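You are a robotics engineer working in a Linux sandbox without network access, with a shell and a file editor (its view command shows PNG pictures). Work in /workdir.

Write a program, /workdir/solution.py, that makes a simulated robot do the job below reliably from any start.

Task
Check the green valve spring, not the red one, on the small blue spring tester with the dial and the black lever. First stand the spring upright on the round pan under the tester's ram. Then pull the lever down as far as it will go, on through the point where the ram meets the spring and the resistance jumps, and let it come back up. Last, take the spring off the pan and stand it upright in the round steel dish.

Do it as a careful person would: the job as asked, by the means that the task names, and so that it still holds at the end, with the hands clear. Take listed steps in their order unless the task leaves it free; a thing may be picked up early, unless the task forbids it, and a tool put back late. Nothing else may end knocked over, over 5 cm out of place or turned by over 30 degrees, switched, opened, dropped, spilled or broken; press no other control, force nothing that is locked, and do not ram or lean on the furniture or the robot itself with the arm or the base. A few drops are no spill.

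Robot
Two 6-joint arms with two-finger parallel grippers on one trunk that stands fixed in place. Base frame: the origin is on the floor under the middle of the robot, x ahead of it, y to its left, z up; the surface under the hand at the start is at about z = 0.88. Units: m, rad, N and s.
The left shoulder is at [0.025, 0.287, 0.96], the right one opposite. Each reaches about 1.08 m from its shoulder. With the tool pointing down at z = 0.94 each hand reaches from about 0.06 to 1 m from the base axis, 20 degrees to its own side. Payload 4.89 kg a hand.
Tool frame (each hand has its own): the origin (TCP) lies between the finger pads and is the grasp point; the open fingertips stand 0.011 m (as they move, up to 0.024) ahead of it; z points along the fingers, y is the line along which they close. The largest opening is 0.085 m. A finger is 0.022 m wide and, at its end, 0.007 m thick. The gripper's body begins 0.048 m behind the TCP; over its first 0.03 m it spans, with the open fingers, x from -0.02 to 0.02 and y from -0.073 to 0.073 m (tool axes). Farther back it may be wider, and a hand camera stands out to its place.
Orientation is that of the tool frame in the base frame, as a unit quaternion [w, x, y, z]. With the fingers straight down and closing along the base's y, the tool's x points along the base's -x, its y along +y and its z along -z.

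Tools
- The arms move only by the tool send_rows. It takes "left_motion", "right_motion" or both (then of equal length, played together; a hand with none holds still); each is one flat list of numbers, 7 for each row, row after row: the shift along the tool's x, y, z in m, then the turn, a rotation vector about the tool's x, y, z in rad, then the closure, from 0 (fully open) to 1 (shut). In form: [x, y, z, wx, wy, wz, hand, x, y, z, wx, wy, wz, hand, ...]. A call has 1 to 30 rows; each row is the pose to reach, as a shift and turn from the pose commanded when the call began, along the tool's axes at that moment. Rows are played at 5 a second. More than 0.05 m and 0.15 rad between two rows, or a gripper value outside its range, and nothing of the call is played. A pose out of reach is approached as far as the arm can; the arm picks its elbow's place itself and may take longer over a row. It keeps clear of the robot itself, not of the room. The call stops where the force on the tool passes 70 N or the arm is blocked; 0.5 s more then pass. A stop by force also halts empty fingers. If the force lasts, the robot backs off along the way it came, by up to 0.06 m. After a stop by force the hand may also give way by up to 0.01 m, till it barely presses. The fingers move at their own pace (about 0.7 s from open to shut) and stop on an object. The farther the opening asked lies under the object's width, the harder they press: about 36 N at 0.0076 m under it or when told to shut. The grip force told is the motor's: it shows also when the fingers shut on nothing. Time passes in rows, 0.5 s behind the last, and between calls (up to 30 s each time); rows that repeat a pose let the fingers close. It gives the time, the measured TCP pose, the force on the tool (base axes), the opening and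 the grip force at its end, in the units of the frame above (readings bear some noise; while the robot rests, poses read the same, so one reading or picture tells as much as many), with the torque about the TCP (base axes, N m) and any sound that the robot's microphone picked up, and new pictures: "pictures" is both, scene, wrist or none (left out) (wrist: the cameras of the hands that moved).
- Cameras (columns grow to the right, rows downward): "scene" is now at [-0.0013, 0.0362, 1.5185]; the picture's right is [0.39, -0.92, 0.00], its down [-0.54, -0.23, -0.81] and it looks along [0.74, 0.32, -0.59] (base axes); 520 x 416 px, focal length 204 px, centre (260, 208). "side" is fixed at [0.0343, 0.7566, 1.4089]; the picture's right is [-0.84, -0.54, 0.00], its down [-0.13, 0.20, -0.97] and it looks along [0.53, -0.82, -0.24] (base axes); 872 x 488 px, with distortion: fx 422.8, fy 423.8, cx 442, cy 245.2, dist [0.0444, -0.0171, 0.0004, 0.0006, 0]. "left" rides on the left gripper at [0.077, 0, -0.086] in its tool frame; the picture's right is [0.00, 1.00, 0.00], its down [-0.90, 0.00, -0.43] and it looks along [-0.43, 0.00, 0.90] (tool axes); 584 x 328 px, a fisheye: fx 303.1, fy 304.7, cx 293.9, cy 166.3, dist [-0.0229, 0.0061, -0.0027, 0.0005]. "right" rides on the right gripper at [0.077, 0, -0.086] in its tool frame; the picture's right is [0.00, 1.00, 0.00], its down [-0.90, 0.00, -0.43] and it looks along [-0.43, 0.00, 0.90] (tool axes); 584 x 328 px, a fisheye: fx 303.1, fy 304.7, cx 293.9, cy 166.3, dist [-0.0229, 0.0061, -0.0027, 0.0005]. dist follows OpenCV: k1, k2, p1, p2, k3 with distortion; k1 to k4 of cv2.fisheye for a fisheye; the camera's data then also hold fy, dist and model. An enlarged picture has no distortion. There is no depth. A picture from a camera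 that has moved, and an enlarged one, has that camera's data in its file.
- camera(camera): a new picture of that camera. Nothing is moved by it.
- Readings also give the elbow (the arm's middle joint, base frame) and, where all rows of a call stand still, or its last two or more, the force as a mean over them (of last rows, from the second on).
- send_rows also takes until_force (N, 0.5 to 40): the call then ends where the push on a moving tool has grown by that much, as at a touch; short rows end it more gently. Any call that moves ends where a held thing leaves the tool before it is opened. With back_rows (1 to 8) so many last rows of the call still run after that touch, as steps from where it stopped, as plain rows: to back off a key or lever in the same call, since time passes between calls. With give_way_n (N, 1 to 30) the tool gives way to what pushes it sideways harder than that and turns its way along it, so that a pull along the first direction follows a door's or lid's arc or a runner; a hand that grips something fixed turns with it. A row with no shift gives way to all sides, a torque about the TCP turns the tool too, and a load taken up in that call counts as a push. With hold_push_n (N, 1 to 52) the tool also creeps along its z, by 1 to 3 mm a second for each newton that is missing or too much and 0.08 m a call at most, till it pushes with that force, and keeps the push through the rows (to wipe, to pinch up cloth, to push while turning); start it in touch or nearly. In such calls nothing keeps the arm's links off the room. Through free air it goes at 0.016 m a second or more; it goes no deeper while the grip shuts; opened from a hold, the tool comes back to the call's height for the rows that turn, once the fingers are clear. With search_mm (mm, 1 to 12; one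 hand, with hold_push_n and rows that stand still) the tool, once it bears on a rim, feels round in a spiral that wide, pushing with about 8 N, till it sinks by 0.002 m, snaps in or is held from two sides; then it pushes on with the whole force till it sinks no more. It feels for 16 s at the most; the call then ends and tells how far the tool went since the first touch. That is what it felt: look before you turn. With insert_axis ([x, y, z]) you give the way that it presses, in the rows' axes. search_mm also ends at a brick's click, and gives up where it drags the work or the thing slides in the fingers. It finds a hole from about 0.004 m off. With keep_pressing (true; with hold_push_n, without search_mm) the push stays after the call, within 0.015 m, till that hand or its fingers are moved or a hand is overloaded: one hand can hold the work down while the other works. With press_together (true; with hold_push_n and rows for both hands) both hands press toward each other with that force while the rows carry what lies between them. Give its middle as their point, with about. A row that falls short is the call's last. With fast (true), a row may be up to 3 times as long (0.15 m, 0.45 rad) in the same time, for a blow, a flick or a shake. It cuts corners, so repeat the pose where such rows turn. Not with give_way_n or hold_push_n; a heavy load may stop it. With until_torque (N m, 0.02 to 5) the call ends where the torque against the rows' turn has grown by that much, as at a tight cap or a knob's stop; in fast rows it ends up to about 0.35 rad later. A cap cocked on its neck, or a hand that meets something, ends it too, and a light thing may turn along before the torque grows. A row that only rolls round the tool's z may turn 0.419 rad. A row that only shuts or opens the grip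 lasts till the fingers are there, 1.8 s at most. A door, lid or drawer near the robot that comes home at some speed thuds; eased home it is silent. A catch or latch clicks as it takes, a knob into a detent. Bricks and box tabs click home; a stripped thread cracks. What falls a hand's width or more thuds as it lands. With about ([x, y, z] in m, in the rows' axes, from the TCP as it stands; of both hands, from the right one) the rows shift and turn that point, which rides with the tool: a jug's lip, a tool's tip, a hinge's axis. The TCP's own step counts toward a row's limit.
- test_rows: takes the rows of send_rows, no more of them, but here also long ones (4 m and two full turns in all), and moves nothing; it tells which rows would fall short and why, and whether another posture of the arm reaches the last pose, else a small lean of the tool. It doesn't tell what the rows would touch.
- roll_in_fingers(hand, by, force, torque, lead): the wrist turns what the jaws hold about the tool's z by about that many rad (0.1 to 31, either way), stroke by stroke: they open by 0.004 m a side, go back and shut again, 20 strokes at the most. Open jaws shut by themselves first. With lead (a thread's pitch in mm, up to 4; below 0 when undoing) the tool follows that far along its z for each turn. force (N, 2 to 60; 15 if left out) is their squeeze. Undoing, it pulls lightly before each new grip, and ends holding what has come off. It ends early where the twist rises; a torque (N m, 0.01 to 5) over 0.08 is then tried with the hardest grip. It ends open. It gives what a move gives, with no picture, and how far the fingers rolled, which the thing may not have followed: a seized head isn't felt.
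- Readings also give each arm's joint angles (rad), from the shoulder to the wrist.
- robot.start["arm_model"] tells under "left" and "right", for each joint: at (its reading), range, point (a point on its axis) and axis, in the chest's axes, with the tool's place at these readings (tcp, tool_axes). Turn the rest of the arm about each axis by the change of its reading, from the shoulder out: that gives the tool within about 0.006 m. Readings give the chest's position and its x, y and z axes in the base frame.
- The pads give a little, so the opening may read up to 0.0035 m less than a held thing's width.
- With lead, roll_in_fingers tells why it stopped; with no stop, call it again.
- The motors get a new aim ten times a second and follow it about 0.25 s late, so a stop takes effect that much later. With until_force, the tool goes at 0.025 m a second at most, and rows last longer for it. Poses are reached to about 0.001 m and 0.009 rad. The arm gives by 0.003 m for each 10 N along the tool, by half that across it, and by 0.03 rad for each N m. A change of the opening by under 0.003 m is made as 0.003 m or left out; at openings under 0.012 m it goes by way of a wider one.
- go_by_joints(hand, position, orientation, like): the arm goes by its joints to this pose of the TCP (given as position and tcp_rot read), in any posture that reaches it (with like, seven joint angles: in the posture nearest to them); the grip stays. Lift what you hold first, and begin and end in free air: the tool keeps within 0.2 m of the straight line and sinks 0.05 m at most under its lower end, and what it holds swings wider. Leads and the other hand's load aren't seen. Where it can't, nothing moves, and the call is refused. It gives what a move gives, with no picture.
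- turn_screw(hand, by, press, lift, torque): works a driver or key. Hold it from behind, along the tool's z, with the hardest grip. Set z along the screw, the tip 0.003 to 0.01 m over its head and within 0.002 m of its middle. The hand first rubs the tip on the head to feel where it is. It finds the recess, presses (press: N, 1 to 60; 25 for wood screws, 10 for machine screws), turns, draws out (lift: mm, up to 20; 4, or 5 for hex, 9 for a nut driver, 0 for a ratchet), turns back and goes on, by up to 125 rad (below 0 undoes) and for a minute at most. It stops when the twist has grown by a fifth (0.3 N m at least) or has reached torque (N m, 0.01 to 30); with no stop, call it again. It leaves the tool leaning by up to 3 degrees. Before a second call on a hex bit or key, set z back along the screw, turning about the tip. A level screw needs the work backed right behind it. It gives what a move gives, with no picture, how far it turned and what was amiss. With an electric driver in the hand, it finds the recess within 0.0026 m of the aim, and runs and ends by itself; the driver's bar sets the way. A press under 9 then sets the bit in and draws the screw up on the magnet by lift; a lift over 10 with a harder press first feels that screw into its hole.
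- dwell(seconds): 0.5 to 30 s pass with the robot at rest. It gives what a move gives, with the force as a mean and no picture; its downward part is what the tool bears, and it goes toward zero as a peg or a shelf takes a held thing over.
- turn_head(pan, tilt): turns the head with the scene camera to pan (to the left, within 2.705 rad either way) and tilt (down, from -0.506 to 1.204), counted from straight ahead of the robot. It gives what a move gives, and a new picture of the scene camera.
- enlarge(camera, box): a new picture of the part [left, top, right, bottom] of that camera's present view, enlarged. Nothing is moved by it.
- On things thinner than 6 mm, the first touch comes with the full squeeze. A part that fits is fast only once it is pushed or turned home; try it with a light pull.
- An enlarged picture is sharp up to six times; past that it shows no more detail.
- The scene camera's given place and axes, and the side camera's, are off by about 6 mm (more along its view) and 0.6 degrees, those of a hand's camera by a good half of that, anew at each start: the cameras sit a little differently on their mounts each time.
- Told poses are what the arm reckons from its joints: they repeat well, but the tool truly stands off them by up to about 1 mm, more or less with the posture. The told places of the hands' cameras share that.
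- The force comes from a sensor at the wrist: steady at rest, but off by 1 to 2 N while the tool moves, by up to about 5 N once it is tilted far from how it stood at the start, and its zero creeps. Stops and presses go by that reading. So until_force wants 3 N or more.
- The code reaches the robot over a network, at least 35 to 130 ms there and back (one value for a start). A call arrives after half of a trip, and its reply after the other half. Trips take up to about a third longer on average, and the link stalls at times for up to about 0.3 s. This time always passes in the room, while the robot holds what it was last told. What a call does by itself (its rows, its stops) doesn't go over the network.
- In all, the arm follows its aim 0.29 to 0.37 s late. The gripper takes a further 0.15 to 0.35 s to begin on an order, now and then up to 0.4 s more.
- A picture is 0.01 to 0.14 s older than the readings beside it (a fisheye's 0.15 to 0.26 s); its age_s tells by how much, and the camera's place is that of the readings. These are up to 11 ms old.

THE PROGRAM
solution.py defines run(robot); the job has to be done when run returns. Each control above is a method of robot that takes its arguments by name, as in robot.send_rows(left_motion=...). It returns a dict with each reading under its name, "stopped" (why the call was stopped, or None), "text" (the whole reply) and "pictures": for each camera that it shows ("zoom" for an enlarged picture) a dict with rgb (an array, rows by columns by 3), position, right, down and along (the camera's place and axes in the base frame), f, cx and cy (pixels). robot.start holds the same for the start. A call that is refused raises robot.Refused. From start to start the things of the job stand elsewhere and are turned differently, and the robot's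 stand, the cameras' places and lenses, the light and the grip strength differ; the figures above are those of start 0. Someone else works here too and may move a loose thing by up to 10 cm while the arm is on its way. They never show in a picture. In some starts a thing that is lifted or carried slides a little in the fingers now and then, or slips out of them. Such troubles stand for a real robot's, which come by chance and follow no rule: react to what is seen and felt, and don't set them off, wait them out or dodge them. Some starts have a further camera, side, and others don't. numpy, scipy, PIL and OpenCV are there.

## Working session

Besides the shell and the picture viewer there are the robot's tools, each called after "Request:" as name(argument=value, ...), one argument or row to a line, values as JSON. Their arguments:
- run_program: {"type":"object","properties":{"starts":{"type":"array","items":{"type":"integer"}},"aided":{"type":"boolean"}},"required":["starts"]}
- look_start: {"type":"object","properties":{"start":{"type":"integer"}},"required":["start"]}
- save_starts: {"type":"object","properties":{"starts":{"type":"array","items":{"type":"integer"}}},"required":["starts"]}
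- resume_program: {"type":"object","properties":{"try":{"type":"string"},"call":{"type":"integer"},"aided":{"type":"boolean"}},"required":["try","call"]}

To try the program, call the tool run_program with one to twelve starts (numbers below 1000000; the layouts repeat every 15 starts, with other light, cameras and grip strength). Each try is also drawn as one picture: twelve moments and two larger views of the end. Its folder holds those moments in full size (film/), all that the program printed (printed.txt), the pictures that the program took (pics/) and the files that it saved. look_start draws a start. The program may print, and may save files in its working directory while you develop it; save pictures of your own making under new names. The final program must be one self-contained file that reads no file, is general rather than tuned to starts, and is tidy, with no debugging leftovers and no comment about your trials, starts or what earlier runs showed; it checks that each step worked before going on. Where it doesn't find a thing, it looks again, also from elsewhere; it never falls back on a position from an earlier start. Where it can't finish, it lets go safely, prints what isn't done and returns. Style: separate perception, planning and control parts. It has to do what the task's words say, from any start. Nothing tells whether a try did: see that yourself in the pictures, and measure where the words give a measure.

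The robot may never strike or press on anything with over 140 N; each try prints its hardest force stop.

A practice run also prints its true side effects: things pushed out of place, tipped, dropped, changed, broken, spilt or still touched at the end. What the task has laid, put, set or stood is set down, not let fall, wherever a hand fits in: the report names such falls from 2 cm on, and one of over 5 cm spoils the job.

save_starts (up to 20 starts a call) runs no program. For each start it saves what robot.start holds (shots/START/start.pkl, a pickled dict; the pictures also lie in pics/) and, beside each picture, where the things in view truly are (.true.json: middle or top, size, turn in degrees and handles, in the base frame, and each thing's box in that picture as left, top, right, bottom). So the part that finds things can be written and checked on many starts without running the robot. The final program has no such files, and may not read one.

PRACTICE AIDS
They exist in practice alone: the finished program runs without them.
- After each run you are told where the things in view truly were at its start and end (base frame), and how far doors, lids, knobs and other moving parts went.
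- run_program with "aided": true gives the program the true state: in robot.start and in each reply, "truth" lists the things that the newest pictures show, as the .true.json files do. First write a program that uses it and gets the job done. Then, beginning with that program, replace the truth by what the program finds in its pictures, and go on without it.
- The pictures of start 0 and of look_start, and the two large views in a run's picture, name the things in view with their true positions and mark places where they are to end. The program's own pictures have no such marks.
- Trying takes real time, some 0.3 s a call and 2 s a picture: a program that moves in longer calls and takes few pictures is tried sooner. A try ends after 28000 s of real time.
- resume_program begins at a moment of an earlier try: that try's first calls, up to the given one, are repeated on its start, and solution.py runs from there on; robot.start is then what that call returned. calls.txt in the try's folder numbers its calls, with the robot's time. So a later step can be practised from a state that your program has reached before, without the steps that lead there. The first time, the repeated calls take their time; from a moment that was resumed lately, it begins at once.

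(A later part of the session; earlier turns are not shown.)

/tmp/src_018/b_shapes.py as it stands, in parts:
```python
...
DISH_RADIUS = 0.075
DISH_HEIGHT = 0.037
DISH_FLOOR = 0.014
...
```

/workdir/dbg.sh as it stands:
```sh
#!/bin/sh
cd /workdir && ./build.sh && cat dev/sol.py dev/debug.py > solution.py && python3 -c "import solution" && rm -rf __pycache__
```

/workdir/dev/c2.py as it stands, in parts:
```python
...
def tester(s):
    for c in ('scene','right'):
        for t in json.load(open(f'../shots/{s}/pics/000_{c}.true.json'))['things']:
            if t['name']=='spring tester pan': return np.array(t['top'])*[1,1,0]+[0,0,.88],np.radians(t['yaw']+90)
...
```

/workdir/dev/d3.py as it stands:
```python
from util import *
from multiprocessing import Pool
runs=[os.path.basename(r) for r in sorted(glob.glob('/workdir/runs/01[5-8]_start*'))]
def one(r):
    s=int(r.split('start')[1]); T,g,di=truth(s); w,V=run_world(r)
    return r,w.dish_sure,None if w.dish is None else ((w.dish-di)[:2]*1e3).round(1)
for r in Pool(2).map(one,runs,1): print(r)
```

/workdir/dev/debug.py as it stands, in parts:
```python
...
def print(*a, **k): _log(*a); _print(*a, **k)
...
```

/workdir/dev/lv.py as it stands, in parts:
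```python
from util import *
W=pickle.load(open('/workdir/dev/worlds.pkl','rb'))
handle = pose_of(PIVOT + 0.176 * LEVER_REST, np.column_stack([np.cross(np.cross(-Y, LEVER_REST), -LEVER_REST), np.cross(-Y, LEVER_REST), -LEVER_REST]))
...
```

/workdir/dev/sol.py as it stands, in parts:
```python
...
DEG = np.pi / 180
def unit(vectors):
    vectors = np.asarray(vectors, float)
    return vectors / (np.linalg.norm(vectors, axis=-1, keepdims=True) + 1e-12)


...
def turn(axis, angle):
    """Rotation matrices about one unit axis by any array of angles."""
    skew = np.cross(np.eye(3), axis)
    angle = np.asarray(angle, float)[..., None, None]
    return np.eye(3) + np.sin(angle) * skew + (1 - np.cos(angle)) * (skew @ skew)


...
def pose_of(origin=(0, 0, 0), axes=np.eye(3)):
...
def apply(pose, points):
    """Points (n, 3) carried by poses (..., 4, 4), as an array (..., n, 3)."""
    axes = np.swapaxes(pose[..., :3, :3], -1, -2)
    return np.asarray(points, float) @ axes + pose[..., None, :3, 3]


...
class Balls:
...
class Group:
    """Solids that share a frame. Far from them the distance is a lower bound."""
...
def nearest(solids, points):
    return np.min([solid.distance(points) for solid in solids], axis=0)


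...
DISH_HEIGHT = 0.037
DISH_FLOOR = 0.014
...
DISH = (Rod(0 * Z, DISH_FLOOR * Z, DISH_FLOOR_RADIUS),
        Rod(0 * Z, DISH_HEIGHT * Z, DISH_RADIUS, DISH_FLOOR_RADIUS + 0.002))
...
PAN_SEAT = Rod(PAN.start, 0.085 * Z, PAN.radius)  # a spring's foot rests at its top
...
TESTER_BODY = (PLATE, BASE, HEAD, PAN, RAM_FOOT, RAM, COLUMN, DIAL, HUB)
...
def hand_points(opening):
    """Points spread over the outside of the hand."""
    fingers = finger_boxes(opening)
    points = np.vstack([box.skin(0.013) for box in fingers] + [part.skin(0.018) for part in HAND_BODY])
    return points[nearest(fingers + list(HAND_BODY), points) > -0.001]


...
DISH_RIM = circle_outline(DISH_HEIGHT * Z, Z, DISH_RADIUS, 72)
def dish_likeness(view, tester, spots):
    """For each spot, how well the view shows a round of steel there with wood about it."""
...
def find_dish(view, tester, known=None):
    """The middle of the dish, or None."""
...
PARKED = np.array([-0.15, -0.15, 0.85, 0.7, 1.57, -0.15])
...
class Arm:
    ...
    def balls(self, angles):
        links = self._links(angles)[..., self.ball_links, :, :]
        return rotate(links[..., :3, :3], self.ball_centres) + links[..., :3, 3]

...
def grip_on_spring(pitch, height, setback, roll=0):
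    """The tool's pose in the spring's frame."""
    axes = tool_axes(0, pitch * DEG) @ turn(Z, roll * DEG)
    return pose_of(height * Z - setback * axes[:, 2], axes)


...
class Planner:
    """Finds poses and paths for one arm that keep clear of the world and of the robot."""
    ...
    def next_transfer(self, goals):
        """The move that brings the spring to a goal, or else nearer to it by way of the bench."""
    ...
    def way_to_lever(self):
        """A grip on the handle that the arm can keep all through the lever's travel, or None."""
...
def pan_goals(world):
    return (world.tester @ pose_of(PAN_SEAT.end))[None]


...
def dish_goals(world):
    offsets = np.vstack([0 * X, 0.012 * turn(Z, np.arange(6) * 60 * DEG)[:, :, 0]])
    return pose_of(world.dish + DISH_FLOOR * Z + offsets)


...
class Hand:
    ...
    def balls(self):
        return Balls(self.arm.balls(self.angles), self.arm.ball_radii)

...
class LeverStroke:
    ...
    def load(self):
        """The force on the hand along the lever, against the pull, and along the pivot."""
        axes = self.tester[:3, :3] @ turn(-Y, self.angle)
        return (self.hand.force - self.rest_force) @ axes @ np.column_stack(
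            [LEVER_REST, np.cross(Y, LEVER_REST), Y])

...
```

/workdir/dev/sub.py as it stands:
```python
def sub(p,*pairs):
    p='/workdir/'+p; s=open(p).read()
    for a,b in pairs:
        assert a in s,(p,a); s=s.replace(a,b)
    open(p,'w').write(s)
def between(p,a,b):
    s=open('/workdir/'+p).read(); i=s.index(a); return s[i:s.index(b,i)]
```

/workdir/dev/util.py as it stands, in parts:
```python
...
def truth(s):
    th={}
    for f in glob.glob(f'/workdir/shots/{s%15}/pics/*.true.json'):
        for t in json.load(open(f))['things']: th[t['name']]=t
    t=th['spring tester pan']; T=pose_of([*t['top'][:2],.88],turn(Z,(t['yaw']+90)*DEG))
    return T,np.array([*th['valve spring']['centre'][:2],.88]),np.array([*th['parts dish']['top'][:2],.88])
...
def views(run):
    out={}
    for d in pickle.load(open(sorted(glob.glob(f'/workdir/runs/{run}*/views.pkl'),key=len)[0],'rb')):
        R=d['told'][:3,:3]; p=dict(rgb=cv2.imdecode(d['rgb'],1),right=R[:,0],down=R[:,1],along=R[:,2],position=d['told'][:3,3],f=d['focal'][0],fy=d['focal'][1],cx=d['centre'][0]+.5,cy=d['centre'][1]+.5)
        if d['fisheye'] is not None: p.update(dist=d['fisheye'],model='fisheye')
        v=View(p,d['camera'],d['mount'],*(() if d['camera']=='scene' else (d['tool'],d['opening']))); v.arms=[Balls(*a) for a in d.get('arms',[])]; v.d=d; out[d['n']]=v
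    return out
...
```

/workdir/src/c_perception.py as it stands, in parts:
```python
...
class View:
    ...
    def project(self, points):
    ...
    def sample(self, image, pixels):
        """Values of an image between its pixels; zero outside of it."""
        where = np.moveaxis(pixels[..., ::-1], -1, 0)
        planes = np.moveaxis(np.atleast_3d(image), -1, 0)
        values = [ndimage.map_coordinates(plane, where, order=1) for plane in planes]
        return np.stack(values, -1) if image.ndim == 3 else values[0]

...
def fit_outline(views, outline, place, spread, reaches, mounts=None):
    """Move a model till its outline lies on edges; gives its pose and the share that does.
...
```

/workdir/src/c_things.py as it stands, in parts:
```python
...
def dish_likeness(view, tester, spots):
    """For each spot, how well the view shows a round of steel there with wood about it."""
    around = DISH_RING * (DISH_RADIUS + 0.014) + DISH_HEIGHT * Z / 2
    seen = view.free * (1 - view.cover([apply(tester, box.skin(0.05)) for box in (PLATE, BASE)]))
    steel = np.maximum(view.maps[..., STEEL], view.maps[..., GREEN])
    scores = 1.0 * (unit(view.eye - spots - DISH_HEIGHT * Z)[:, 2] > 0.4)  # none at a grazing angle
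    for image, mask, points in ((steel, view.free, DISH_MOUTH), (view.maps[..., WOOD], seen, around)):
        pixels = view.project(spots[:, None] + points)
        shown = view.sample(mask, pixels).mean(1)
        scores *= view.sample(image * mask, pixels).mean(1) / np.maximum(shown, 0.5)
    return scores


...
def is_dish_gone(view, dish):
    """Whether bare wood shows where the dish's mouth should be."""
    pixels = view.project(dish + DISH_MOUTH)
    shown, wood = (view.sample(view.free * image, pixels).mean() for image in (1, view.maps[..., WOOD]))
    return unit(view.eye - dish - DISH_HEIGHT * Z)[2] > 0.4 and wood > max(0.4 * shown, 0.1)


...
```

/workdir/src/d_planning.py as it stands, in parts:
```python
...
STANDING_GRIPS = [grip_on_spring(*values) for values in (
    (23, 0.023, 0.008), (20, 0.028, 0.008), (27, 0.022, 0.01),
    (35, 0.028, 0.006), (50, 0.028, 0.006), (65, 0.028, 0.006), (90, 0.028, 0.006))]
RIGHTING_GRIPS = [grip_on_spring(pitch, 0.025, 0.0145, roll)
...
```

```bash
cd /workdir; sed -i 's/^DISH_HEIGHT = 0.037/DISH_HEIGHT = 0.041/' src/b_shapes.py; sed -i 's/\[:, 2\] > 0.4)  # none/[:, 2] > 0.3)  # none/; s/DISH_HEIGHT \* Z)\[2\] > 0.4 and/DISH_HEIGHT * Z)[2] > 0.3 and/' src/c_things.py; ./dbg.sh; cd dev; python3 d1.py 1; python3 d3.py | tr '\n' ' ' | sed "s/, True, array//g"; cat > p5.py <<'E'
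from util import *
from multiprocessing import Pool
W=pickle.load(open('/workdir/dev/worlds.pkl','rb'))
def one(s):
    w0,A=W[s]; w=replace(w0); out=[s]
    n=min(A,key=lambda n:np.linalg.norm(A[n].points[0]-w.tester[:3,3])); o=A[[m for m in A if m!=n][0]]; ob=Balls(o.balls(PARKED),o.ball_radii); q=np.array([.3,.1,1.8,.2,-1.8,0])
    t=Planner(w,A[n],q,ob).next_transfer(pan_goals(w)); out.append(t and (t.direct,round(t.worth*1e3)))
    w.green=pan_goals(w)[0]; l=Planner(w,A[n],q,ob).way_to_lever(); out.append(l and (l.poses[-1][:3,2].round(2),round(l.worth*1e3)))
    t=Planner(w,A[n],q,ob).next_transfer(dish_goals(w)); out.append(t and (t.direct,round(t.pick.worth*1e3),round((t.worth-t.pick.worth)*1e3),round(np.arcsin(-t.pick.poses[-1][2,2])/DEG)))
    return out
for r in Pool(2).map(one,range(15),1): print(*r)
E
python3 p5.py
```

```text
4 scene 25 none 6 pct [3.8958 5.082  5.6596] >6: 0 >12: 0
4 hand 271 none 236 pct [2.7763 3.9262 4.9032] >6: 0 >12: 0
5 scene 25 none 5 pct [  4.0289   5.4416 137.4591] >6: 1 >12: 1
5 hand 271 none 236 pct [2.7763 3.9262 4.9032] >6: 0 >12: 0
9 scene 25 none 5 pct [  4.0289   5.4416 137.7823] >6: 1 >12: 1
9 hand 271 none 254 pct [2.8396 4.2545 4.9183] >6: 0 >12: 0
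0.11618242795402939
('018_start100', 115, 'scene', False) nan 168
gone falsely []
moved noticed 0.37584459459459457 when not found 0.33367768595041325
[(('018_start100', 115, 'scene'), 169)]
('015_start13'([-0.7, -0.7])) ('015_start3'([-0.8, -1. ])) ('015_start5'([-1.7, -0.9])) ('015_start6'([ 1.3, -2.6])) ('015_start7'([ 0.3, -0.2])) ('015_start8'([1.1, 4.8])) ('016_start10'([-1.7,  0.2])) ('016_start11'([ 2. , -1.3])) ('016_start12'([-0.9, -0.3])) ('016_start14'([ 2.3, -0.7])) ('016_start15'([-0.8,  0.9])) ('016_start16'([ 2.8, -1.9])) ('016_start17'([-0.9, -0.6])) ('016_start19'([0.8, 3.8])) ('016_start9'([ 1.9, -2.8])) ('017_start11'([-2.5,  5.3])) ('017_start16'([ 3.4, -1.8])) ('017_start17'([-0.5,  2.3])) ('018_start100'([0.7, 0.5])) ('018_start101'([ 2.7, -1.3])) ('018_start102'([ 4.9, -4.7])) ('018_start103'([0.6, 5.1])) ('018_start104'([ 1.7, -1.7])) ('018_start105'([-2.2,  0.8])) ('018_start106'([-0.1,  2.4])) ('018_start107'([0. , 1.7])) ('018_start108'([-1.6,  0.8])) ('018_start109'([-0.9,  3.8])) ('018_start110'([-1.8, -2.9])) ('018_start111'([ 0.5, -0.9])) 0 (True, 21) (array([-0.13, -0.78, -0.61]), 36) (False, 11, 15, 23)
1 (True, 21) (array([-0.13,  0.78, -0.61]), 35) (False, 11, 14, 23)
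2 (True, 21) (array([-0.13,  0.79, -0.61]), 35) (False, 11, 14, 23)
3 (True, 19) (array([-0.13,  0.78, -0.61]), 33) (False, 11, 14, 23)
4 (True, 20) (array([-0.12,  0.79, -0.61]), 33) (False, 11, 14, 23)
5 (True, 21) (array([-0.13, -0.78, -0.61]), 36) (False, 11, 14, 23)
6 (True, 15) (array([ 0.77,  0.62, -0.14]), 28) (False, 7, 7, 27)
7 (True, 18) (array([-0.13,  0.78, -0.61]), 33) (False, 11, 14, 23)
8 (True, 12) (array([-0.13,  0.78, -0.61]), 35) (False, 11, 14, 23)
9 (True, 20) (array([ 0.06,  0.66, -0.75]), 30) (False, 11, 14, 23)
10 (True, 21) (array([-0.13,  0.78, -0.61]), 35) (False, 11, 14, 23)
11 (True, 21) (array([-0.13,  0.78, -0.61]), 35) (False, 11, 14, 23)
12 (False, 28) (array([-0.13,  0.78, -0.61]), 35) (False, 11, 14, 23)
13 (True, 20) (array([-0.13,  0.78, -0.61]), 35) (False, 11, 14, 23)
14 (True, 20) (array([-0.13,  0.78, -0.61]), 35) (False, 11, 14, 23)
```

```bash
cd /workdir/dev; python3 - <<'E'
from util import *
T=[Group(np.eye(4),TESTER_BODY+(PAN_SEAT,))]
for g in [(23,.023,.008),(20,.028,.008),(20,.03,.008),(20,.032,.008),(22,.028,.008),(22,.028,.005),(23,.026,.008),(18,.033,.008),(27,.022,.01),(24,.028,.01),(25,.028,.012)]:
    grip=grip_on_spring(*g)
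    def gap(sp,sol): 
        return min(nearest(sol,apply(sp@grip,hand_points(o))).min() for o in (.0344,.056))*1e3
    pan=max(gap(pose_of(PAN_SEAT.end,turn(Z,h*DEG)),T) for h in range(-60,61,10))
    print(g,'pan %.1f'%pan,'dish',[round(gap(pose_of([d,0,DISH_FLOOR]),DISH),1) for d in (-.03,-.02,-.012,0,.012,.02,.03)])
E
```

```text
(23, 0.023, 0.008) pan 7.5 dish [np.float64(-3.9), np.float64(-4.0), np.float64(-3.8), np.float64(-1.5), np.float64(1.6), np.float64(2.4), np.float64(-3.3)]
(20, 0.028, 0.008) pan 9.7 dish [np.float64(-2.9), np.float64(-2.9), np.float64(-1.7), np.float64(1.4), np.float64(2.2), np.float64(2.1), np.float64(-3.8)]
(20, 0.03, 0.008) pan 7.8 dish [np.float64(-1.2), np.float64(-0.9), np.float64(0.3), np.float64(3.4), np.float64(3.9), np.float64(2.1), np.float64(-3.8)]
(20, 0.032, 0.008) pan 6.1 dish [np.float64(0.5), np.float64(0.8), np.float64(1.7), np.float64(5.4), np.float64(5.7), np.float64(2.1), np.float64(-3.8)]
(22, 0.028, 0.008) pan 8.1 dish [np.float64(-2.1), np.float64(-1.3), np.float64(0.0), np.float64(2.9), np.float64(3.3), np.float64(2.3), np.float64(-3.2)]
(22, 0.028, 0.005) pan 8.9 dish [np.float64(-3.2), np.float64(-2.4), np.float64(-1.1), np.float64(1.7), np.float64(3.1), np.float64(-0.5), np.float64(-4.1)]
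(23, 0.026, 0.008) pan 9.4 dish [np.float64(-3.1), np.float64(-2.5), np.float64(-1.1), np.float64(1.5), np.float64(2.2), np.float64(2.4), np.float64(-3.3)]
(18, 0.033, 0.008) pan 6.6 dish [np.float64(0.6), np.float64(0.5), np.float64(1.6), np.float64(4.3), np.float64(4.7), np.float64(1.7), np.float64(-4.4)]
(27, 0.022, 0.01) pan 6.8 dish [np.float64(-4.3), np.float64(-2.3), np.float64(-0.7), np.float64(0.9), np.float64(1.4), np.float64(3.9), np.float64(-1.6)]
(24, 0.028, 0.01) pan 6.4 dish [np.float64(-1.4), np.float64(-0.2), np.float64(1.1), np.float64(4.3), np.float64(5.0), np.float64(4.3), np.float64(-0.8)]
(25, 0.028, 0.012) pan 5.8 dish [np.float64(-0.3), np.float64(1.2), np.float64(2.8), np.float64(4.7), np.float64(6.5), np.float64(6.4), np.float64(1.2)]
```

```bash
cd /workdir; python3 - <<'E'
import sys; sys.path.insert(0,'dev')
from sub import *
sub('src/d_planning.py',('''    (23, 0.023, 0.008), (20, 0.028, 0.008), (27, 0.022, 0.01),
''','''    (23, 0.023, 0.008), (20, 0.031, 0.008), (24, 0.028, 0.01), (27, 0.022, 0.01),
'''))
E
./dbg.sh; cd dev; python3 p5.py; cat > d5.py <<'E'
from util import *
from multiprocessing import Pool
runs=[os.path.basename(r) for r in sorted(glob.glob('/workdir/runs/01[5-8]_start*'))]
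def one(r):
    s=int(r.split('start')[1]); V=views(r); T,g,di=truth(s); out=[]
    for n,v in V.items():
        Tt=v.d['tester']
        if Tt is None or not np.any(v.d['mount']) or v.camera=='scene': continue
        k=np.array([*di[:2],Tt[2,3]]); sh=v.sample(v.free,v.project(k+DISH_RIM[:,:3])).mean()
        if sh<.6: continue
        p,q=fit_outline([v],lambda e:DISH_RIM,lambda x:pose_of(k+[*x,0]),[.02,.02],[.005,.004,.003])
        out.append((r[-8:],n,'el %.2f sh %.2f like %.2f q %.2f'%(unit(v.eye-k-DISH_HEIGHT*Z)[2],sh,dish_likeness(v,Tt,p[None,:3,3])[0],q),find_dish(v,Tt,k) is not None))
    return out
R=sum(Pool(2).map(one,runs,1),[]); print(len(R),sum(r[-1] for r in R))
for r in [r for r in R if not r[-1]][::3]: print(*r)
E
python3 d5.py
```

```text
0 (True, 21) (array([-0.13, -0.78, -0.61]), 36) (True, 7, 12, 20)
1 (True, 21) (array([-0.13,  0.78, -0.61]), 35) (True, 7, 11, 20)
2 (True, 21) (array([-0.13,  0.79, -0.61]), 35) (True, 7, 11, 20)
3 (True, 20) (array([-0.13,  0.78, -0.61]), 33) (True, 7, 11, 20)
4 (True, 20) (array([-0.12,  0.79, -0.61]), 33) (True, 7, 12, 20)
5 (True, 21) (array([-0.13, -0.78, -0.61]), 36) (True, 7, 11, 20)
6 (True, 15) (array([ 0.77,  0.62, -0.14]), 28) (True, 6, 11, 20)
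7 (True, 18) (array([-0.13,  0.78, -0.61]), 33) (True, 7, 11, 20)
8 (True, 12) (array([-0.13,  0.78, -0.61]), 35) (True, 7, 11, 20)
9 (True, 20) (array([ 0.06,  0.66, -0.75]), 30) (True, 7, 11, 20)
10 (True, 21) (array([-0.13,  0.78, -0.61]), 35) (True, 7, 11, 20)
11 (True, 21) (array([-0.13,  0.78, -0.61]), 35) (True, 7, 11, 20)
12 (False, 28) (array([-0.13,  0.78, -0.61]), 35) (True, 7, 12, 20)
13 (True, 20) (array([-0.13,  0.78, -0.61]), 35) (True, 7, 11, 20)
14 (True, 21) (array([-0.13,  0.78, -0.61]), 35) (True, 7, 12, 20)
86 25
5_start8 25 el 0.48 sh 1.00 like 0.48 q 0.72 False
5_start8 35 el 0.48 sh 1.00 like 0.48 q 0.75 False
_start10 25 el 0.48 sh 1.00 like 0.54 q 0.75 False
_start10 35 el 0.48 sh 1.00 like 0.58 q 0.83 False
_start12 125 el 0.86 sh 0.61 like 0.43 q 0.85 False
_start16 118 el 0.29 sh 1.00 like 0.00 q 0.95 False
_start16 136 el 0.29 sh 1.00 like 0.00 q 0.95 False
_start16 154 el 0.29 sh 0.92 like 0.00 q 0.92 False
_start16 172 el 0.29 sh 0.94 like 0.00 q 0.96 False
_start16 190 el 0.29 sh 0.85 like 0.00 q 0.90 False
_start17 42 el 0.53 sh 0.71 like 0.50 q 0.88 False
_start19 25 el 0.59 sh 1.00 like 0.72 q 0.36 False
_start11 25 el 0.57 sh 0.74 like 0.53 q 0.64 False
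_start17 27 el 0.59 sh 0.79 like 0.51 q 0.80 False
_start17 198 el 0.66 sh 0.82 like 0.69 q 0.93 False
_start17 284 el 0.36 sh 1.00 like 0.46 q 0.62 False
start100 35 el 0.49 sh 1.00 like 0.60 q 0.86 False
start101 35 el 0.57 sh 0.74 like 0.58 q 0.53 False
start107 27 el 0.61 sh 0.88 like 0.46 q 0.86 False
start109 27 el 0.60 sh 1.00 like 0.63 q 0.54 False
start109 104 el 0.87 sh 0.62 like 0.36 q 0.71 False
```

Request:
run_program(
  starts=[111,100,112,113,114,115,116,117,118,119,120,126],
)

```text
start 111: the program ran to its end; ended at 301 s after 143 calls; force stops 0; side effects: none; picture: runs/019_start111/film.png
truly, at the start (base frame, m): valve spring middle [0.383, -0.634, 0.897], turned 133.0 degrees; spring tester pan top [0.569, -0.569, 0.965], turned -135.0 degrees; spring tester lever middle [0.495, -0.56, 1.235], turned to -0.0 degrees (shut 0.0, open 75.0); parts dish top [0.511, -0.322, 0.894], turned 3.0 degrees
truly, at the end (base frame, m): valve spring middle [0.512, -0.324, 0.911], turned -74.0 degrees; spring tester pan top [0.569, -0.569, 0.965], turned -135.0 degrees; spring tester lever middle [0.495, -0.56, 1.235], turned to -0.0 degrees (shut 0.0, open 75.0); parts dish top [0.511, -0.322, 0.894], turned 3.0 degrees
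truly, parts that move: spring tester lever turns from 0 (shut) to 75 (open) degrees: -0 at the start, -0 to 74.9 on the way, -0 at the end; spring tester ram slides from 0 (shut) to 40 (open) mm: 0 at the start, 0 to 39.9 on the way, 0 at the end; second spring retainer slides from 0 (shut) to 16 (open) mm: -0 at the start, -0 to -0 on the way, -0 at the end; first spring retainer slides from 0 (shut) to 16 (open) mm: -0 at the start, -0 to 16 on the way, -0 at the end; spark test button slides from 0 (shut) to 4 (open) mm: -0 at the start, -0 to -0 on the way, -0 at the end; bearing heater lid turns from 0 (shut) to 100 (open) degrees: -0 at the start, -0 to -0 on the way, -0 at the end; bearing heater switch turns from 0 (shut) to 90 (open) degrees: 0 at the start, 0 to 0 on the way, 0 at the end; spark plug tester switch turns from 0 (shut) to 90 (open) degrees: 0 at the start, 0 to 0 on the way, 0 at the end
Done: the spring was tested and stands in the dish.

start 100: the program ran to its end; ended at 263 s after 116 calls; force stops 0; side effects: none; picture: runs/019_start100/film.png
truly, at the start (base frame, m): valve spring middle [0.563, -0.043, 0.897], turned -5.0 degrees; spring tester pan top [0.755, -0.05, 0.965], turned -90.0 degrees; spring tester lever middle [0.696, -0.096, 1.235], turned to -0.0 degrees (shut 0.0, open 75.0); parts dish top [0.628, 0.147, 0.894], turned -126.0 degrees
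truly, at the end (base frame, m): valve spring middle [0.638, 0.146, 0.911], turned 25.0 degrees; spring tester pan top [0.755, -0.05, 0.965], turned -90.0 degrees; spring tester lever middle [0.696, -0.096, 1.235], turned to -0.0 degrees (shut 0.0, open 75.0); parts dish top [0.628, 0.147, 0.894], turned -126.0 degrees
truly, parts that move: spring tester lever turns from 0 (shut) to 75 (open) degrees: -0 at the start, -0 to 74.9 on the way, -0 at the end; first spring retainer slides from 0 (shut) to 16 (open) mm: -0 at the start, -0 to 16 on the way, -0 at the end; spring tester ram slides from 0 (shut) to 40 (open) mm: 0 at the start, 0 to 39.9 on the way, 0 at the end; second spring retainer slides from 0 (shut) to 16 (open) mm: -0 at the start, -0 to -0 on the way, -0 at the end; bearing heater lid turns from 0 (shut) to 100 (open) degrees: -0 at the start, -0 to -0 on the way, -0 at the end; spark test button slides from 0 (shut) to 4 (open) mm: -0 at the start, -0 to -0 on the way, -0 at the end; spark plug tester switch turns from 0 (shut) to 90 (open) degrees: 0 at the start, 0 to 0 on the way, 0 at the end; bearing heater switch turns from 0 (shut) to 90 (open) degrees: 0 at the start, 0 to 0 on the way, 0 at the end
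Done: the spring was tested and stands in the dish.

start 112: the program ran to its end; ended at 248 s after 115 calls; force stops 0; side effects: none; picture: runs/019_start112/film.png
truly, at the start (base frame, m): valve spring middle [0.637, -0.174, 0.897], turned 166.0 degrees; spring tester pan top [0.755, -0.1, 0.965], turned -90.0 degrees; spring tester lever middle [0.696, -0.146, 1.235], turned to -0.0 degrees (shut 0.0, open 75.0); parts dish top [0.564, 0.023, 0.894], turned 31.0 degrees
truly, at the end (base frame, m): valve spring middle [0.545, 0.059, 0.911], turned -152.0 degrees; spring tester pan top [0.755, -0.1, 0.965], turned -90.0 degrees; spring tester lever middle [0.696, -0.146, 1.235], turned to -0.0 degrees (shut 0.0, open 75.0); parts dish top [0.564, 0.023, 0.894], turned 31.0 degrees
truly, parts that move: spring tester lever turns from 0 (shut) to 75 (open) degrees: -0 at the start, -0 to 75 on the way, -0 at the end; spring tester ram slides from 0 (shut) to 40 (open) mm: 0 at the start, 0 to 40 on the way, 0 at the end; second spring retainer slides from 0 (shut) to 16 (open) mm: -0 at the start, -0 to -0 on the way, -0 at the end; first spring retainer slides from 0 (shut) to 16 (open) mm: -0 at the start, -0 to 16 on the way, -0 at the end; spark test button slides from 0 (shut) to 4 (open) mm: -0 at the start, -0 to -0 on the way, -0 at the end; bearing heater lid turns from 0 (shut) to 100 (open) degrees: -0 at the start, -0 to -0 on the way, -0 at the end; bearing heater switch turns from 0 (shut) to 90 (open) degrees: 0 at the start, 0 to 0 on the way, 0 at the end; spark plug tester switch turns from 0 (shut) to 90 (open) degrees: 0 at the start, 0 to 0 on the way, 0 at the end
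Setback: stopped in row 3 (right hand): the held thing left the tool; the commanded pose is now the measured one
Done: the spring was tested and stands in the dish.

start 113: the program ran to its end; ended at 313 s after 143 calls; force stops 0; side effects: none; picture: runs/019_start113/film.png
truly, at the start (base frame, m): valve spring middle [0.469, 0.064, 0.897], turned -166.0 degrees; spring tester pan top [0.755, -0.05, 0.965], turned -90.0 degrees; spring tester lever middle [0.696, -0.096, 1.235], turned to -0.0 degrees (shut 0.0, open 75.0); parts dish top [0.645, 0.156, 0.894], turned 174.0 degrees
truly, at the end (base frame, m): valve spring middle [0.646, 0.154, 0.911], turned 176.0 degrees; spring tester pan top [0.755, -0.05, 0.965], turned -90.0 degrees; spring tester lever middle [0.696, -0.096, 1.235], turned to -0.0 degrees (shut 0.0, open 75.0); parts dish top [0.645, 0.156, 0.894], turned 174.0 degrees
truly, parts that move: spring tester lever turns from 0 (shut) to 75 (open) degrees: -0 at the start, -0 to 75 on the way, -0 at the end; second spring retainer slides from 0 (shut) to 16 (open) mm: -0 at the start, -0 to -0 on the way, -0 at the end; spring tester ram slides from 0 (shut) to 40 (open) mm: 0 at the start, 0 to 40 on the way, 0 at the end; first spring retainer slides from 0 (shut) to 16 (open) mm: -0 at the start, -0 to 16 on the way, -0 at the end; bearing heater lid turns from 0 (shut) to 100 (open) degrees: -0 at the start, -0 to -0 on the way, -0 at the end; spark test button slides from 0 (shut) to 4 (open) mm: -0 at the start, -0 to -0 on the way, -0 at the end; spark plug tester switch turns from 0 (shut) to 90 (open) degrees: 0 at the start, 0 to 0 on the way, 0 at the end; bearing heater switch turns from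 0 (shut) to 90 (open) degrees: 0 at the start, 0 to 0 on the way, 0 at the end
Done: the spring was tested and stands in the dish.

start 114: the program ran to its end; ended at 255 s after 114 calls; force stops 0; side effects: none; picture: runs/019_start114/film.png
truly, at the start (base frame, m): valve spring middle [0.544, -0.334, 0.897], turned 8.0 degrees; spring tester pan top [0.755, -0.15, 0.965], turned -90.0 degrees; spring tester lever middle [0.696, -0.196, 1.235], turned to -0.0 degrees (shut 0.0, open 75.0); parts dish top [0.519, 0.071, 0.894], turned -104.0 degrees
truly, at the end (base frame, m): valve spring middle [0.526, 0.08, 0.911], turned 91.0 degrees; spring tester pan top [0.755, -0.15, 0.965], turned -90.0 degrees; spring tester lever middle [0.696, -0.196, 1.235], turned to -0.0 degrees (shut 0.0, open 75.0); parts dish top [0.519, 0.071, 0.894], turned -104.0 degrees
truly, parts that move: spring tester lever turns from 0 (shut) to 75 (open) degrees: -0 at the start, -0 to 74.8 on the way, -0 at the end; spring tester ram slides from 0 (shut) to 40 (open) mm: 0 at the start, 0 to 39.9 on the way, 0 at the end; first spring retainer slides from 0 (shut) to 16 (open) mm: -0 at the start, -0 to 16 on the way, -0 at the end; second spring retainer slides from 0 (shut) to 16 (open) mm: -0 at the start, -0 to -0 on the way, -0 at the end; spark test button slides from 0 (shut) to 4 (open) mm: -0 at the start, -0 to -0 on the way, -0 at the end; bearing heater lid turns from 0 (shut) to 100 (open) degrees: -0 at the start, -0 to -0 on the way, -0 at the end; bearing heater switch turns from 0 (shut) to 90 (open) degrees: 0 at the start, 0 to 0 on the way, 0 at the end; spark plug tester hood turns from 0 (shut) to 100 (open) degrees: -0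 at the start, -0 to -0 on the way, -0 at the end
Done: the spring was tested and stands in the dish.

start 115: the program ran to its end; ended at 303 s after 141 calls; force stops 0; side effects: none; picture: runs/019_start115/film.png
truly, at the start (base frame, m): valve spring middle [0.563, -0.043, 0.897], turned -5.0 degrees; spring tester pan top [0.755, -0.05, 0.965], turned -90.0 degrees; spring tester lever middle [0.696, -0.096, 1.235], turned to -0.0 degrees (shut 0.0, open 75.0); parts dish top [0.628, 0.147, 0.894], turned -126.0 degrees
truly, at the end (base frame, m): valve spring middle [0.624, 0.144, 0.911], turned -3.0 degrees; spring tester pan top [0.755, -0.05, 0.965], turned -90.0 degrees; spring tester lever middle [0.696, -0.096, 1.235], turned to -0.0 degrees (shut 0.0, open 75.0); parts dish top [0.628, 0.147, 0.894], turned -126.0 degrees
truly, parts that move: spring tester lever turns from 0 (shut) to 75 (open) degrees: -0 at the start, -0 to 75 on the way, -0 at the end; first spring retainer slides from 0 (shut) to 16 (open) mm: -0 at the start, -0 to 16 on the way, -0 at the end; spring tester ram slides from 0 (shut) to 40 (open) mm: 0 at the start, 0 to 40 on the way, 0 at the end; second spring retainer slides from 0 (shut) to 16 (open) mm: -0 at the start, -0 to -0 on the way, -0 at the end; bearing heater lid turns from 0 (shut) to 100 (open) degrees: -0 at the start, -0 to -0 on the way, -0 at the end; spark test button slides from 0 (shut) to 4 (open) mm: -0 at the start, -0 to -0 on the way, -0 at the end; spark plug tester switch turns from 0 (shut) to 90 (open) degrees: 0 at the start, 0 to 0 on the way, 0 at the end; bearing heater switch turns from 0 (shut) to 90 (open) degrees: 0 at the start, 0 to 0 on the way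, 0 at the end
Done: the spring was tested and stands in the dish.

start 116: the program ran to its end; ended at 250 s after 116 calls; force stops 0; side effects: none; picture: runs/019_start116/film.png
truly, at the start (base frame, m): valve spring middle [0.629, 0.057, 0.897], turned 155.0 degrees; spring tester pan top [0.755, -0.05, 0.965], turned -90.0 degrees; spring tester lever middle [0.696, -0.096, 1.235], turned to -0.0 degrees (shut 0.0, open 75.0); parts dish top [0.579, 0.176, 0.894], turned -4.0 degrees
truly, at the end (base frame, m): valve spring middle [0.591, 0.177, 0.911], turned 164.0 degrees; spring tester pan top [0.755, -0.05, 0.965], turned -90.0 degrees; spring tester lever middle [0.696, -0.096, 1.235], turned to -0.0 degrees (shut 0.0, open 75.0); parts dish top [0.579, 0.176, 0.894], turned -4.0 degrees
truly, parts that move: spring tester lever turns from 0 (shut) to 75 (open) degrees: -0 at the start, -0 to 75 on the way, -0 at the end; spring tester ram slides from 0 (shut) to 40 (open) mm: 0 at the start, 0 to 40 on the way, 0 at the end; second spring retainer slides from 0 (shut) to 16 (open) mm: -0 at the start, -0 to -0 on the way, -0 at the end; first spring retainer slides from 0 (shut) to 16 (open) mm: -0 at the start, -0 to 16 on the way, -0 at the end; bearing heater lid turns from 0 (shut) to 100 (open) degrees: -0 at the start, -0 to -0 on the way, -0 at the end; spark test button slides from 0 (shut) to 4 (open) mm: -0 at the start, -0 to -0 on the way, -0 at the end; spark plug tester switch turns from 0 (shut) to 90 (open) degrees: 0 at the start, 0 to 0 on the way, 0 at the end; spark plug tester hood turns from 0 (shut) to 100 (open) degrees: -0 at the start, -0 to -0 on the way, -0 at the end
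Done: the spring was tested and stands in the dish.

start 117: the program ran to its end; ended at 339 s after 153 calls; force stops 0; side effects: none; picture: runs/019_start117/film.png
truly, at the start (base frame, m): valve spring middle [0.668, -0.323, 0.897], turned 83.0 degrees; spring tester pan top [0.755, -0.05, 0.965], turned -90.0 degrees; spring tester lever middle [0.696, -0.096, 1.235], turned to -0.0 degrees (shut 0.0, open 75.0); parts dish top [0.551, 0.085, 0.894], turned 27.0 degrees
truly, at the end (base frame, m): valve spring middle [0.562, 0.085, 0.911], turned 121.0 degrees; spring tester pan top [0.755, -0.05, 0.965], turned -90.0 degrees; spring tester lever middle [0.696, -0.096, 1.235], turned to -0.0 degrees (shut 0.0, open 75.0); parts dish top [0.551, 0.085, 0.894], turned 27.0 degrees
truly, parts that move: spring tester lever turns from 0 (shut) to 75 (open) degrees: -0 at the start, -0 to 75 on the way, -0 at the end; spring tester ram slides from 0 (shut) to 40 (open) mm: 0 at the start, 0 to 40 on the way, 0 at the end; second spring retainer slides from 0 (shut) to 16 (open) mm: -0 at the start, -0 to -0 on the way, -0 at the end; first spring retainer slides from 0 (shut) to 16 (open) mm: -0 at the start, -0 to 16 on the way, -0 at the end; bearing heater lid turns from 0 (shut) to 100 (open) degrees: -0 at the start, -0 to -0 on the way, -0 at the end; bearing heater switch turns from 0 (shut) to 90 (open) degrees: 0 at the start, 0 to 0 on the way, 0 at the end; spark test button slides from 0 (shut) to 4 (open) mm: -0 at the start, -0 to -0 on the way, -0 at the end; spark plug tester switch turns from 0 (shut) to 90 (open) degrees: 0 at the start, 0 to 0 on the way, 0 at the end
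Done: the spring was tested and stands in the dish.

start 118: the program ran to its end; ended at 285 s after 132 calls; force stops 0; side effects: none; picture: runs/019_start118/film.png
truly, at the start (base frame, m): valve spring middle [0.535, -0.256, 0.897], turned -72.0 degrees; spring tester pan top [0.755, -0.05, 0.965], turned -90.0 degrees; spring tester lever middle [0.696, -0.096, 1.235], turned to -0.0 degrees (shut 0.0, open 75.0); parts dish top [0.557, 0.171, 0.894], turned 66.0 degrees
truly, at the end (base frame, m): valve spring middle [0.565, 0.177, 0.911], turned -48.0 degrees; spring tester pan top [0.755, -0.05, 0.965], turned -90.0 degrees; spring tester lever middle [0.696, -0.096, 1.235], turned to -0.0 degrees (shut 0.0, open 75.0); parts dish top [0.557, 0.171, 0.894], turned 66.0 degrees
truly, parts that move: spring tester lever turns from 0 (shut) to 75 (open) degrees: -0 at the start, -0 to 75 on the way, -0 at the end; spring tester ram slides from 0 (shut) to 40 (open) mm: 0 at the start, 0 to 40 on the way, 0 at the end; first spring retainer slides from 0 (shut) to 16 (open) mm: -0 at the start, -0 to 16 on the way, -0 at the end; second spring retainer slides from 0 (shut) to 16 (open) mm: -0 at the start, -0 to -0 on the way, -0 at the end; bearing heater lid turns from 0 (shut) to 100 (open) degrees: -0 at the start, -0 to -0 on the way, -0 at the end; bearing heater switch turns from 0 (shut) to 90 (open) degrees: 0 at the start, 0 to 0 on the way, 0 at the end; spark test button slides from 0 (shut) to 4 (open) mm: -0 at the start, -0 to -0 on the way, -0 at the end; spark plug tester hood turns from 0 (shut) to 100 (open) degrees: -0 at the start, -0 to -0 on the way, -0 at the end
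Setback: stopped in row 13 (right hand): the held thing left the tool; the commanded pose is now the measured one
Done: the spring was tested and stands in the dish.

start 119: the program ran to its end; ended at 234 s after 116 calls; force stops 0; side effects: none; picture: runs/019_start119/film.png
truly, at the start (base frame, m): valve spring middle [0.697, -0.18, 0.897], turned -51.0 degrees; spring tester pan top [0.755, -0.05, 0.965], turned -90.0 degrees; spring tester lever middle [0.696, -0.096, 1.235], turned to -0.0 degrees (shut 0.0, open 75.0); parts dish top [0.518, 0.147, 0.894], turned -118.0 degrees
truly, at the end (base frame, m): valve spring middle [0.524, 0.153, 0.911], turned 10.0 degrees; spring tester pan top [0.755, -0.05, 0.965], turned -90.0 degrees; spring tester lever middle [0.696, -0.096, 1.235], turned to -0.0 degrees (shut 0.0, open 75.0); parts dish top [0.518, 0.147, 0.894], turned -118.0 degrees
truly, parts that move: spring tester lever turns from 0 (shut) to 75 (open) degrees: -0 at the start, -0 to 74.8 on the way, -0 at the end; spring tester ram slides from 0 (shut) to 40 (open) mm: 0 at the start, 0 to 39.9 on the way, 0 at the end; first spring retainer slides from 0 (shut) to 16 (open) mm: -0 at the start, -0 to 16 on the way, -0 at the end; second spring retainer slides from 0 (shut) to 16 (open) mm: -0 at the start, -0 to -0 on the way, -0 at the end; bearing heater lid turns from 0 (shut) to 100 (open) degrees: -0 at the start, -0 to -0 on the way, -0 at the end; bearing heater switch turns from 0 (shut) to 90 (open) degrees: 0 at the start, 0 to 0 on the way, 0 at the end; spark test button slides from 0 (shut) to 4 (open) mm: -0 at the start, -0 to -0 on the way, -0 at the end; spark plug tester hood turns from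 0 (shut) to 100 (open) degrees: -0 at the start, -0 to -0 on the way, -0 at the end
Done: the spring was tested and stands in the dish.

start 120: the program ran to its end; ended at 298 s after 137 calls; force stops 0; side effects: none; picture: runs/019_start120/film.png
truly, at the start (base frame, m): valve spring middle [0.58, -0.05, 0.897], turned -159.0 degrees; spring tester pan top [0.705, 0.1, 0.965], turned -90.0 degrees; spring tester lever middle [0.646, 0.054, 1.235], turned to -0.0 degrees (shut 0.0, open 75.0); parts dish top [0.548, 0.186, 0.894], turned 57.0 degrees
truly, at the end (base frame, m): valve spring middle [0.558, 0.182, 0.911], turned -101.0 degrees; spring tester pan top [0.705, 0.1, 0.965], turned -90.0 degrees; spring tester lever middle [0.646, 0.054, 1.235], turned to -0.0 degrees (shut 0.0, open 75.0); parts dish top [0.548, 0.186, 0.894], turned 57.0 degrees
truly, parts that move: spring tester lever turns from 0 (shut) to 75 (open) degrees: -0 at the start, -0 to 74.9 on the way, -0 at the end; spring tester ram slides from 0 (shut) to 40 (open) mm: 0 at the start, 0 to 39.9 on the way, 0 at the end; first spring retainer slides from 0 (shut) to 16 (open) mm: -0 at the start, -0 to 16 on the way, -0 at the end; second spring retainer slides from 0 (shut) to 16 (open) mm: -0 at the start, -0 to -0 on the way, -0 at the end; spark test button slides from 0 (shut) to 4 (open) mm: -0 at the start, -0 to -0 on the way, -0 at the end; spark plug tester switch turns from 0 (shut) to 90 (open) degrees: 0 at the start, 0 to 0 on the way, 0 at the end; spark plug tester hood turns from 0 (shut) to 100 (open) degrees: -0 at the start, -0 to -0 on the way, -0 at the end; plug cleaning button slides from 0 (shut) to 4 (open) mm: -0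 at the start, -0 to -0 on the way, -0 at the end
Done: the spring was tested and stands in the dish.

start 126: the program ran to its end; ended at 306 s after 141 calls; force stops 0; side effects: none; picture: runs/019_start126/film.png
truly, at the start (base frame, m): valve spring middle [0.383, -0.634, 0.897], turned 133.0 degrees; spring tester pan top [0.569, -0.569, 0.965], turned -135.0 degrees; spring tester lever middle [0.495, -0.56, 1.235], turned to -0.0 degrees (shut 0.0, open 75.0); parts dish top [0.511, -0.322, 0.894], turned 3.0 degrees
truly, at the end (base frame, m): valve spring middle [0.512, -0.325, 0.911], turned -81.0 degrees; spring tester pan top [0.569, -0.569, 0.965], turned -135.0 degrees; spring tester lever middle [0.495, -0.56, 1.235], turned to -0.0 degrees (shut 0.0, open 75.0); parts dish top [0.511, -0.322, 0.894], turned 3.0 degrees
truly, parts that move: spring tester lever turns from 0 (shut) to 75 (open) degrees: -0 at the start, -0 to 75 on the way, -0 at the end; spring tester ram slides from 0 (shut) to 40 (open) mm: 0 at the start, 0 to 40 on the way, 0 at the end; second spring retainer slides from 0 (shut) to 16 (open) mm: -0 at the start, -0 to -0 on the way, -0 at the end; first spring retainer slides from 0 (shut) to 16 (open) mm: -0 at the start, -0 to 16 on the way, -0 at the end; bearing heater lid turns from 0 (shut) to 100 (open) degrees: -0 at the start, -0 to -0 on the way, -0 at the end; bearing heater switch turns from 0 (shut) to 90 (open) degrees: 0 at the start, 0 to 0 on the way, 0 at the end; spark test button slides from 0 (shut) to 4 (open) mm: -0 at the start, -0 to -0 on the way, -0 at the end; spark plug tester switch turns from 0 (shut) to 90 (open) degrees: 0 at the start, 0 to 0 on the way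, 0 at the end
Done: the spring was tested and stands in the dish.
```

```bash
cd /workdir && grep -v "aim" runs/019_start112/log.txt | tail -22 | cut -c1-200; for r in runs/019_start*; do echo -n "${r#runs/}: "; grep -h "feel " $r/log.txt | sed 's/.*left \([-0-9.]*\).*/\1/' | tr '\n' ' '; grep -c UNSURE $r/log.txt; done; cd dev; python3 -c "
from util import *
print(sorted(views('019_start112'))[-10:])"
```

```text
[ 88 175.6] transfer 1.7s ('at [ 0.744 -0.106  1.001] z [ 0.93  0.16 -0.34] y [ 0.17 -0.98  0.  ] open 56 worth 10.5 q5 -1.7', True)
[ 89 182.3] travel 0.1s [ 0.31  0.24  1.83  0.15 -1.7   0.05] (38, 0.057)
[ 91 184.8]  see#91 right G (array([ 0.755, -0.104,  0.985]), 1) R - D -
[ 93 192.9]  see#93 right G (array([ 0.755, -0.104,  0.985]), 1) R - D -
[ 96 201.2]  see#96 right G - R - D -
[ 97 205.0] clasp True 0.0355 43.7 F [ 1.4 -0.3  0.8]
[101 210.8]  see#101 right G - R - D -
[101 210.8] grip True c [-13.4   0.   14.4] pitch 20.3 true [] w 0.0355
[101 210.8] unload 0.4s at [0.564 0.026 0.931] z [ 0.81  0.47 -0.35] y [ 0.5  -0.87  0.  ] open 56 worth 12.6 q5 -1.6
[101 210.8] travel 0.1s [ 0.52  0.17  1.92  0.16 -1.57 -0.  ] (19, 0.05)
[103 214.4]  see#103 right G - R [0.837 0.313 0.901] D -
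[103 214.4] grip True c [-14.    0.   15.9] pitch 21.1 true [] w 0.0355
[105 219.5]  see#105 right G - R - D -
[105 219.5] grip True c [-13.7   0.   15.2] pitch 20.7 true [] w 0.0355
[107 224.3] STOP stopped in row 3 (right hand): the held thing left the tool; the commanded pose is now the
[107 226.4] move miss (array([-0.0106, -0.0011,  0.0032]), array([ 0.0073, -0.0093, -0.0072])) [-0.1 -1.6  4.2] [ 0.525  0.344  1.829  0.257 -1.58   0.007] 
[107 226.4] Setback: stopped in row 3 (right hand): the held thing left the tool; the commanded pose is now the measured one
[112 233.4]  see#112 right G (array([0.546, 0.058, 0.914]), 1) R - D -
[112 233.4] transfer 1.0s None
[112 233.4] travel 0.2s [-0.15 -0.15  0.85  0.7   1.57 -0.15] (159, 0.054)
[115 247.6] Done: the spring was tested and stands in the dish.
[115 247.6] END
019_start100: 33.4 31.6 0
019_start111: 35.5 33.5 38.0 0
019_start112: 34.1 0
019_start113: 35.4 35.7 32.6 0
019_start114: 34.6 34.5 0
019_start115: 34.4 33.8 31.4 0
019_start116: 33.7 32.8 0
019_start117: 35.1 33.9 32.1 0
019_start118: 32.7 34.0 0
019_start119: 32.9 31.5 0
019_start120: 34.0 32.7 6
019_start126: 35.3 34.8 35.0 0
[46, 87, 88, 91, 93, 96, 101, 103, 105, 112]
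```

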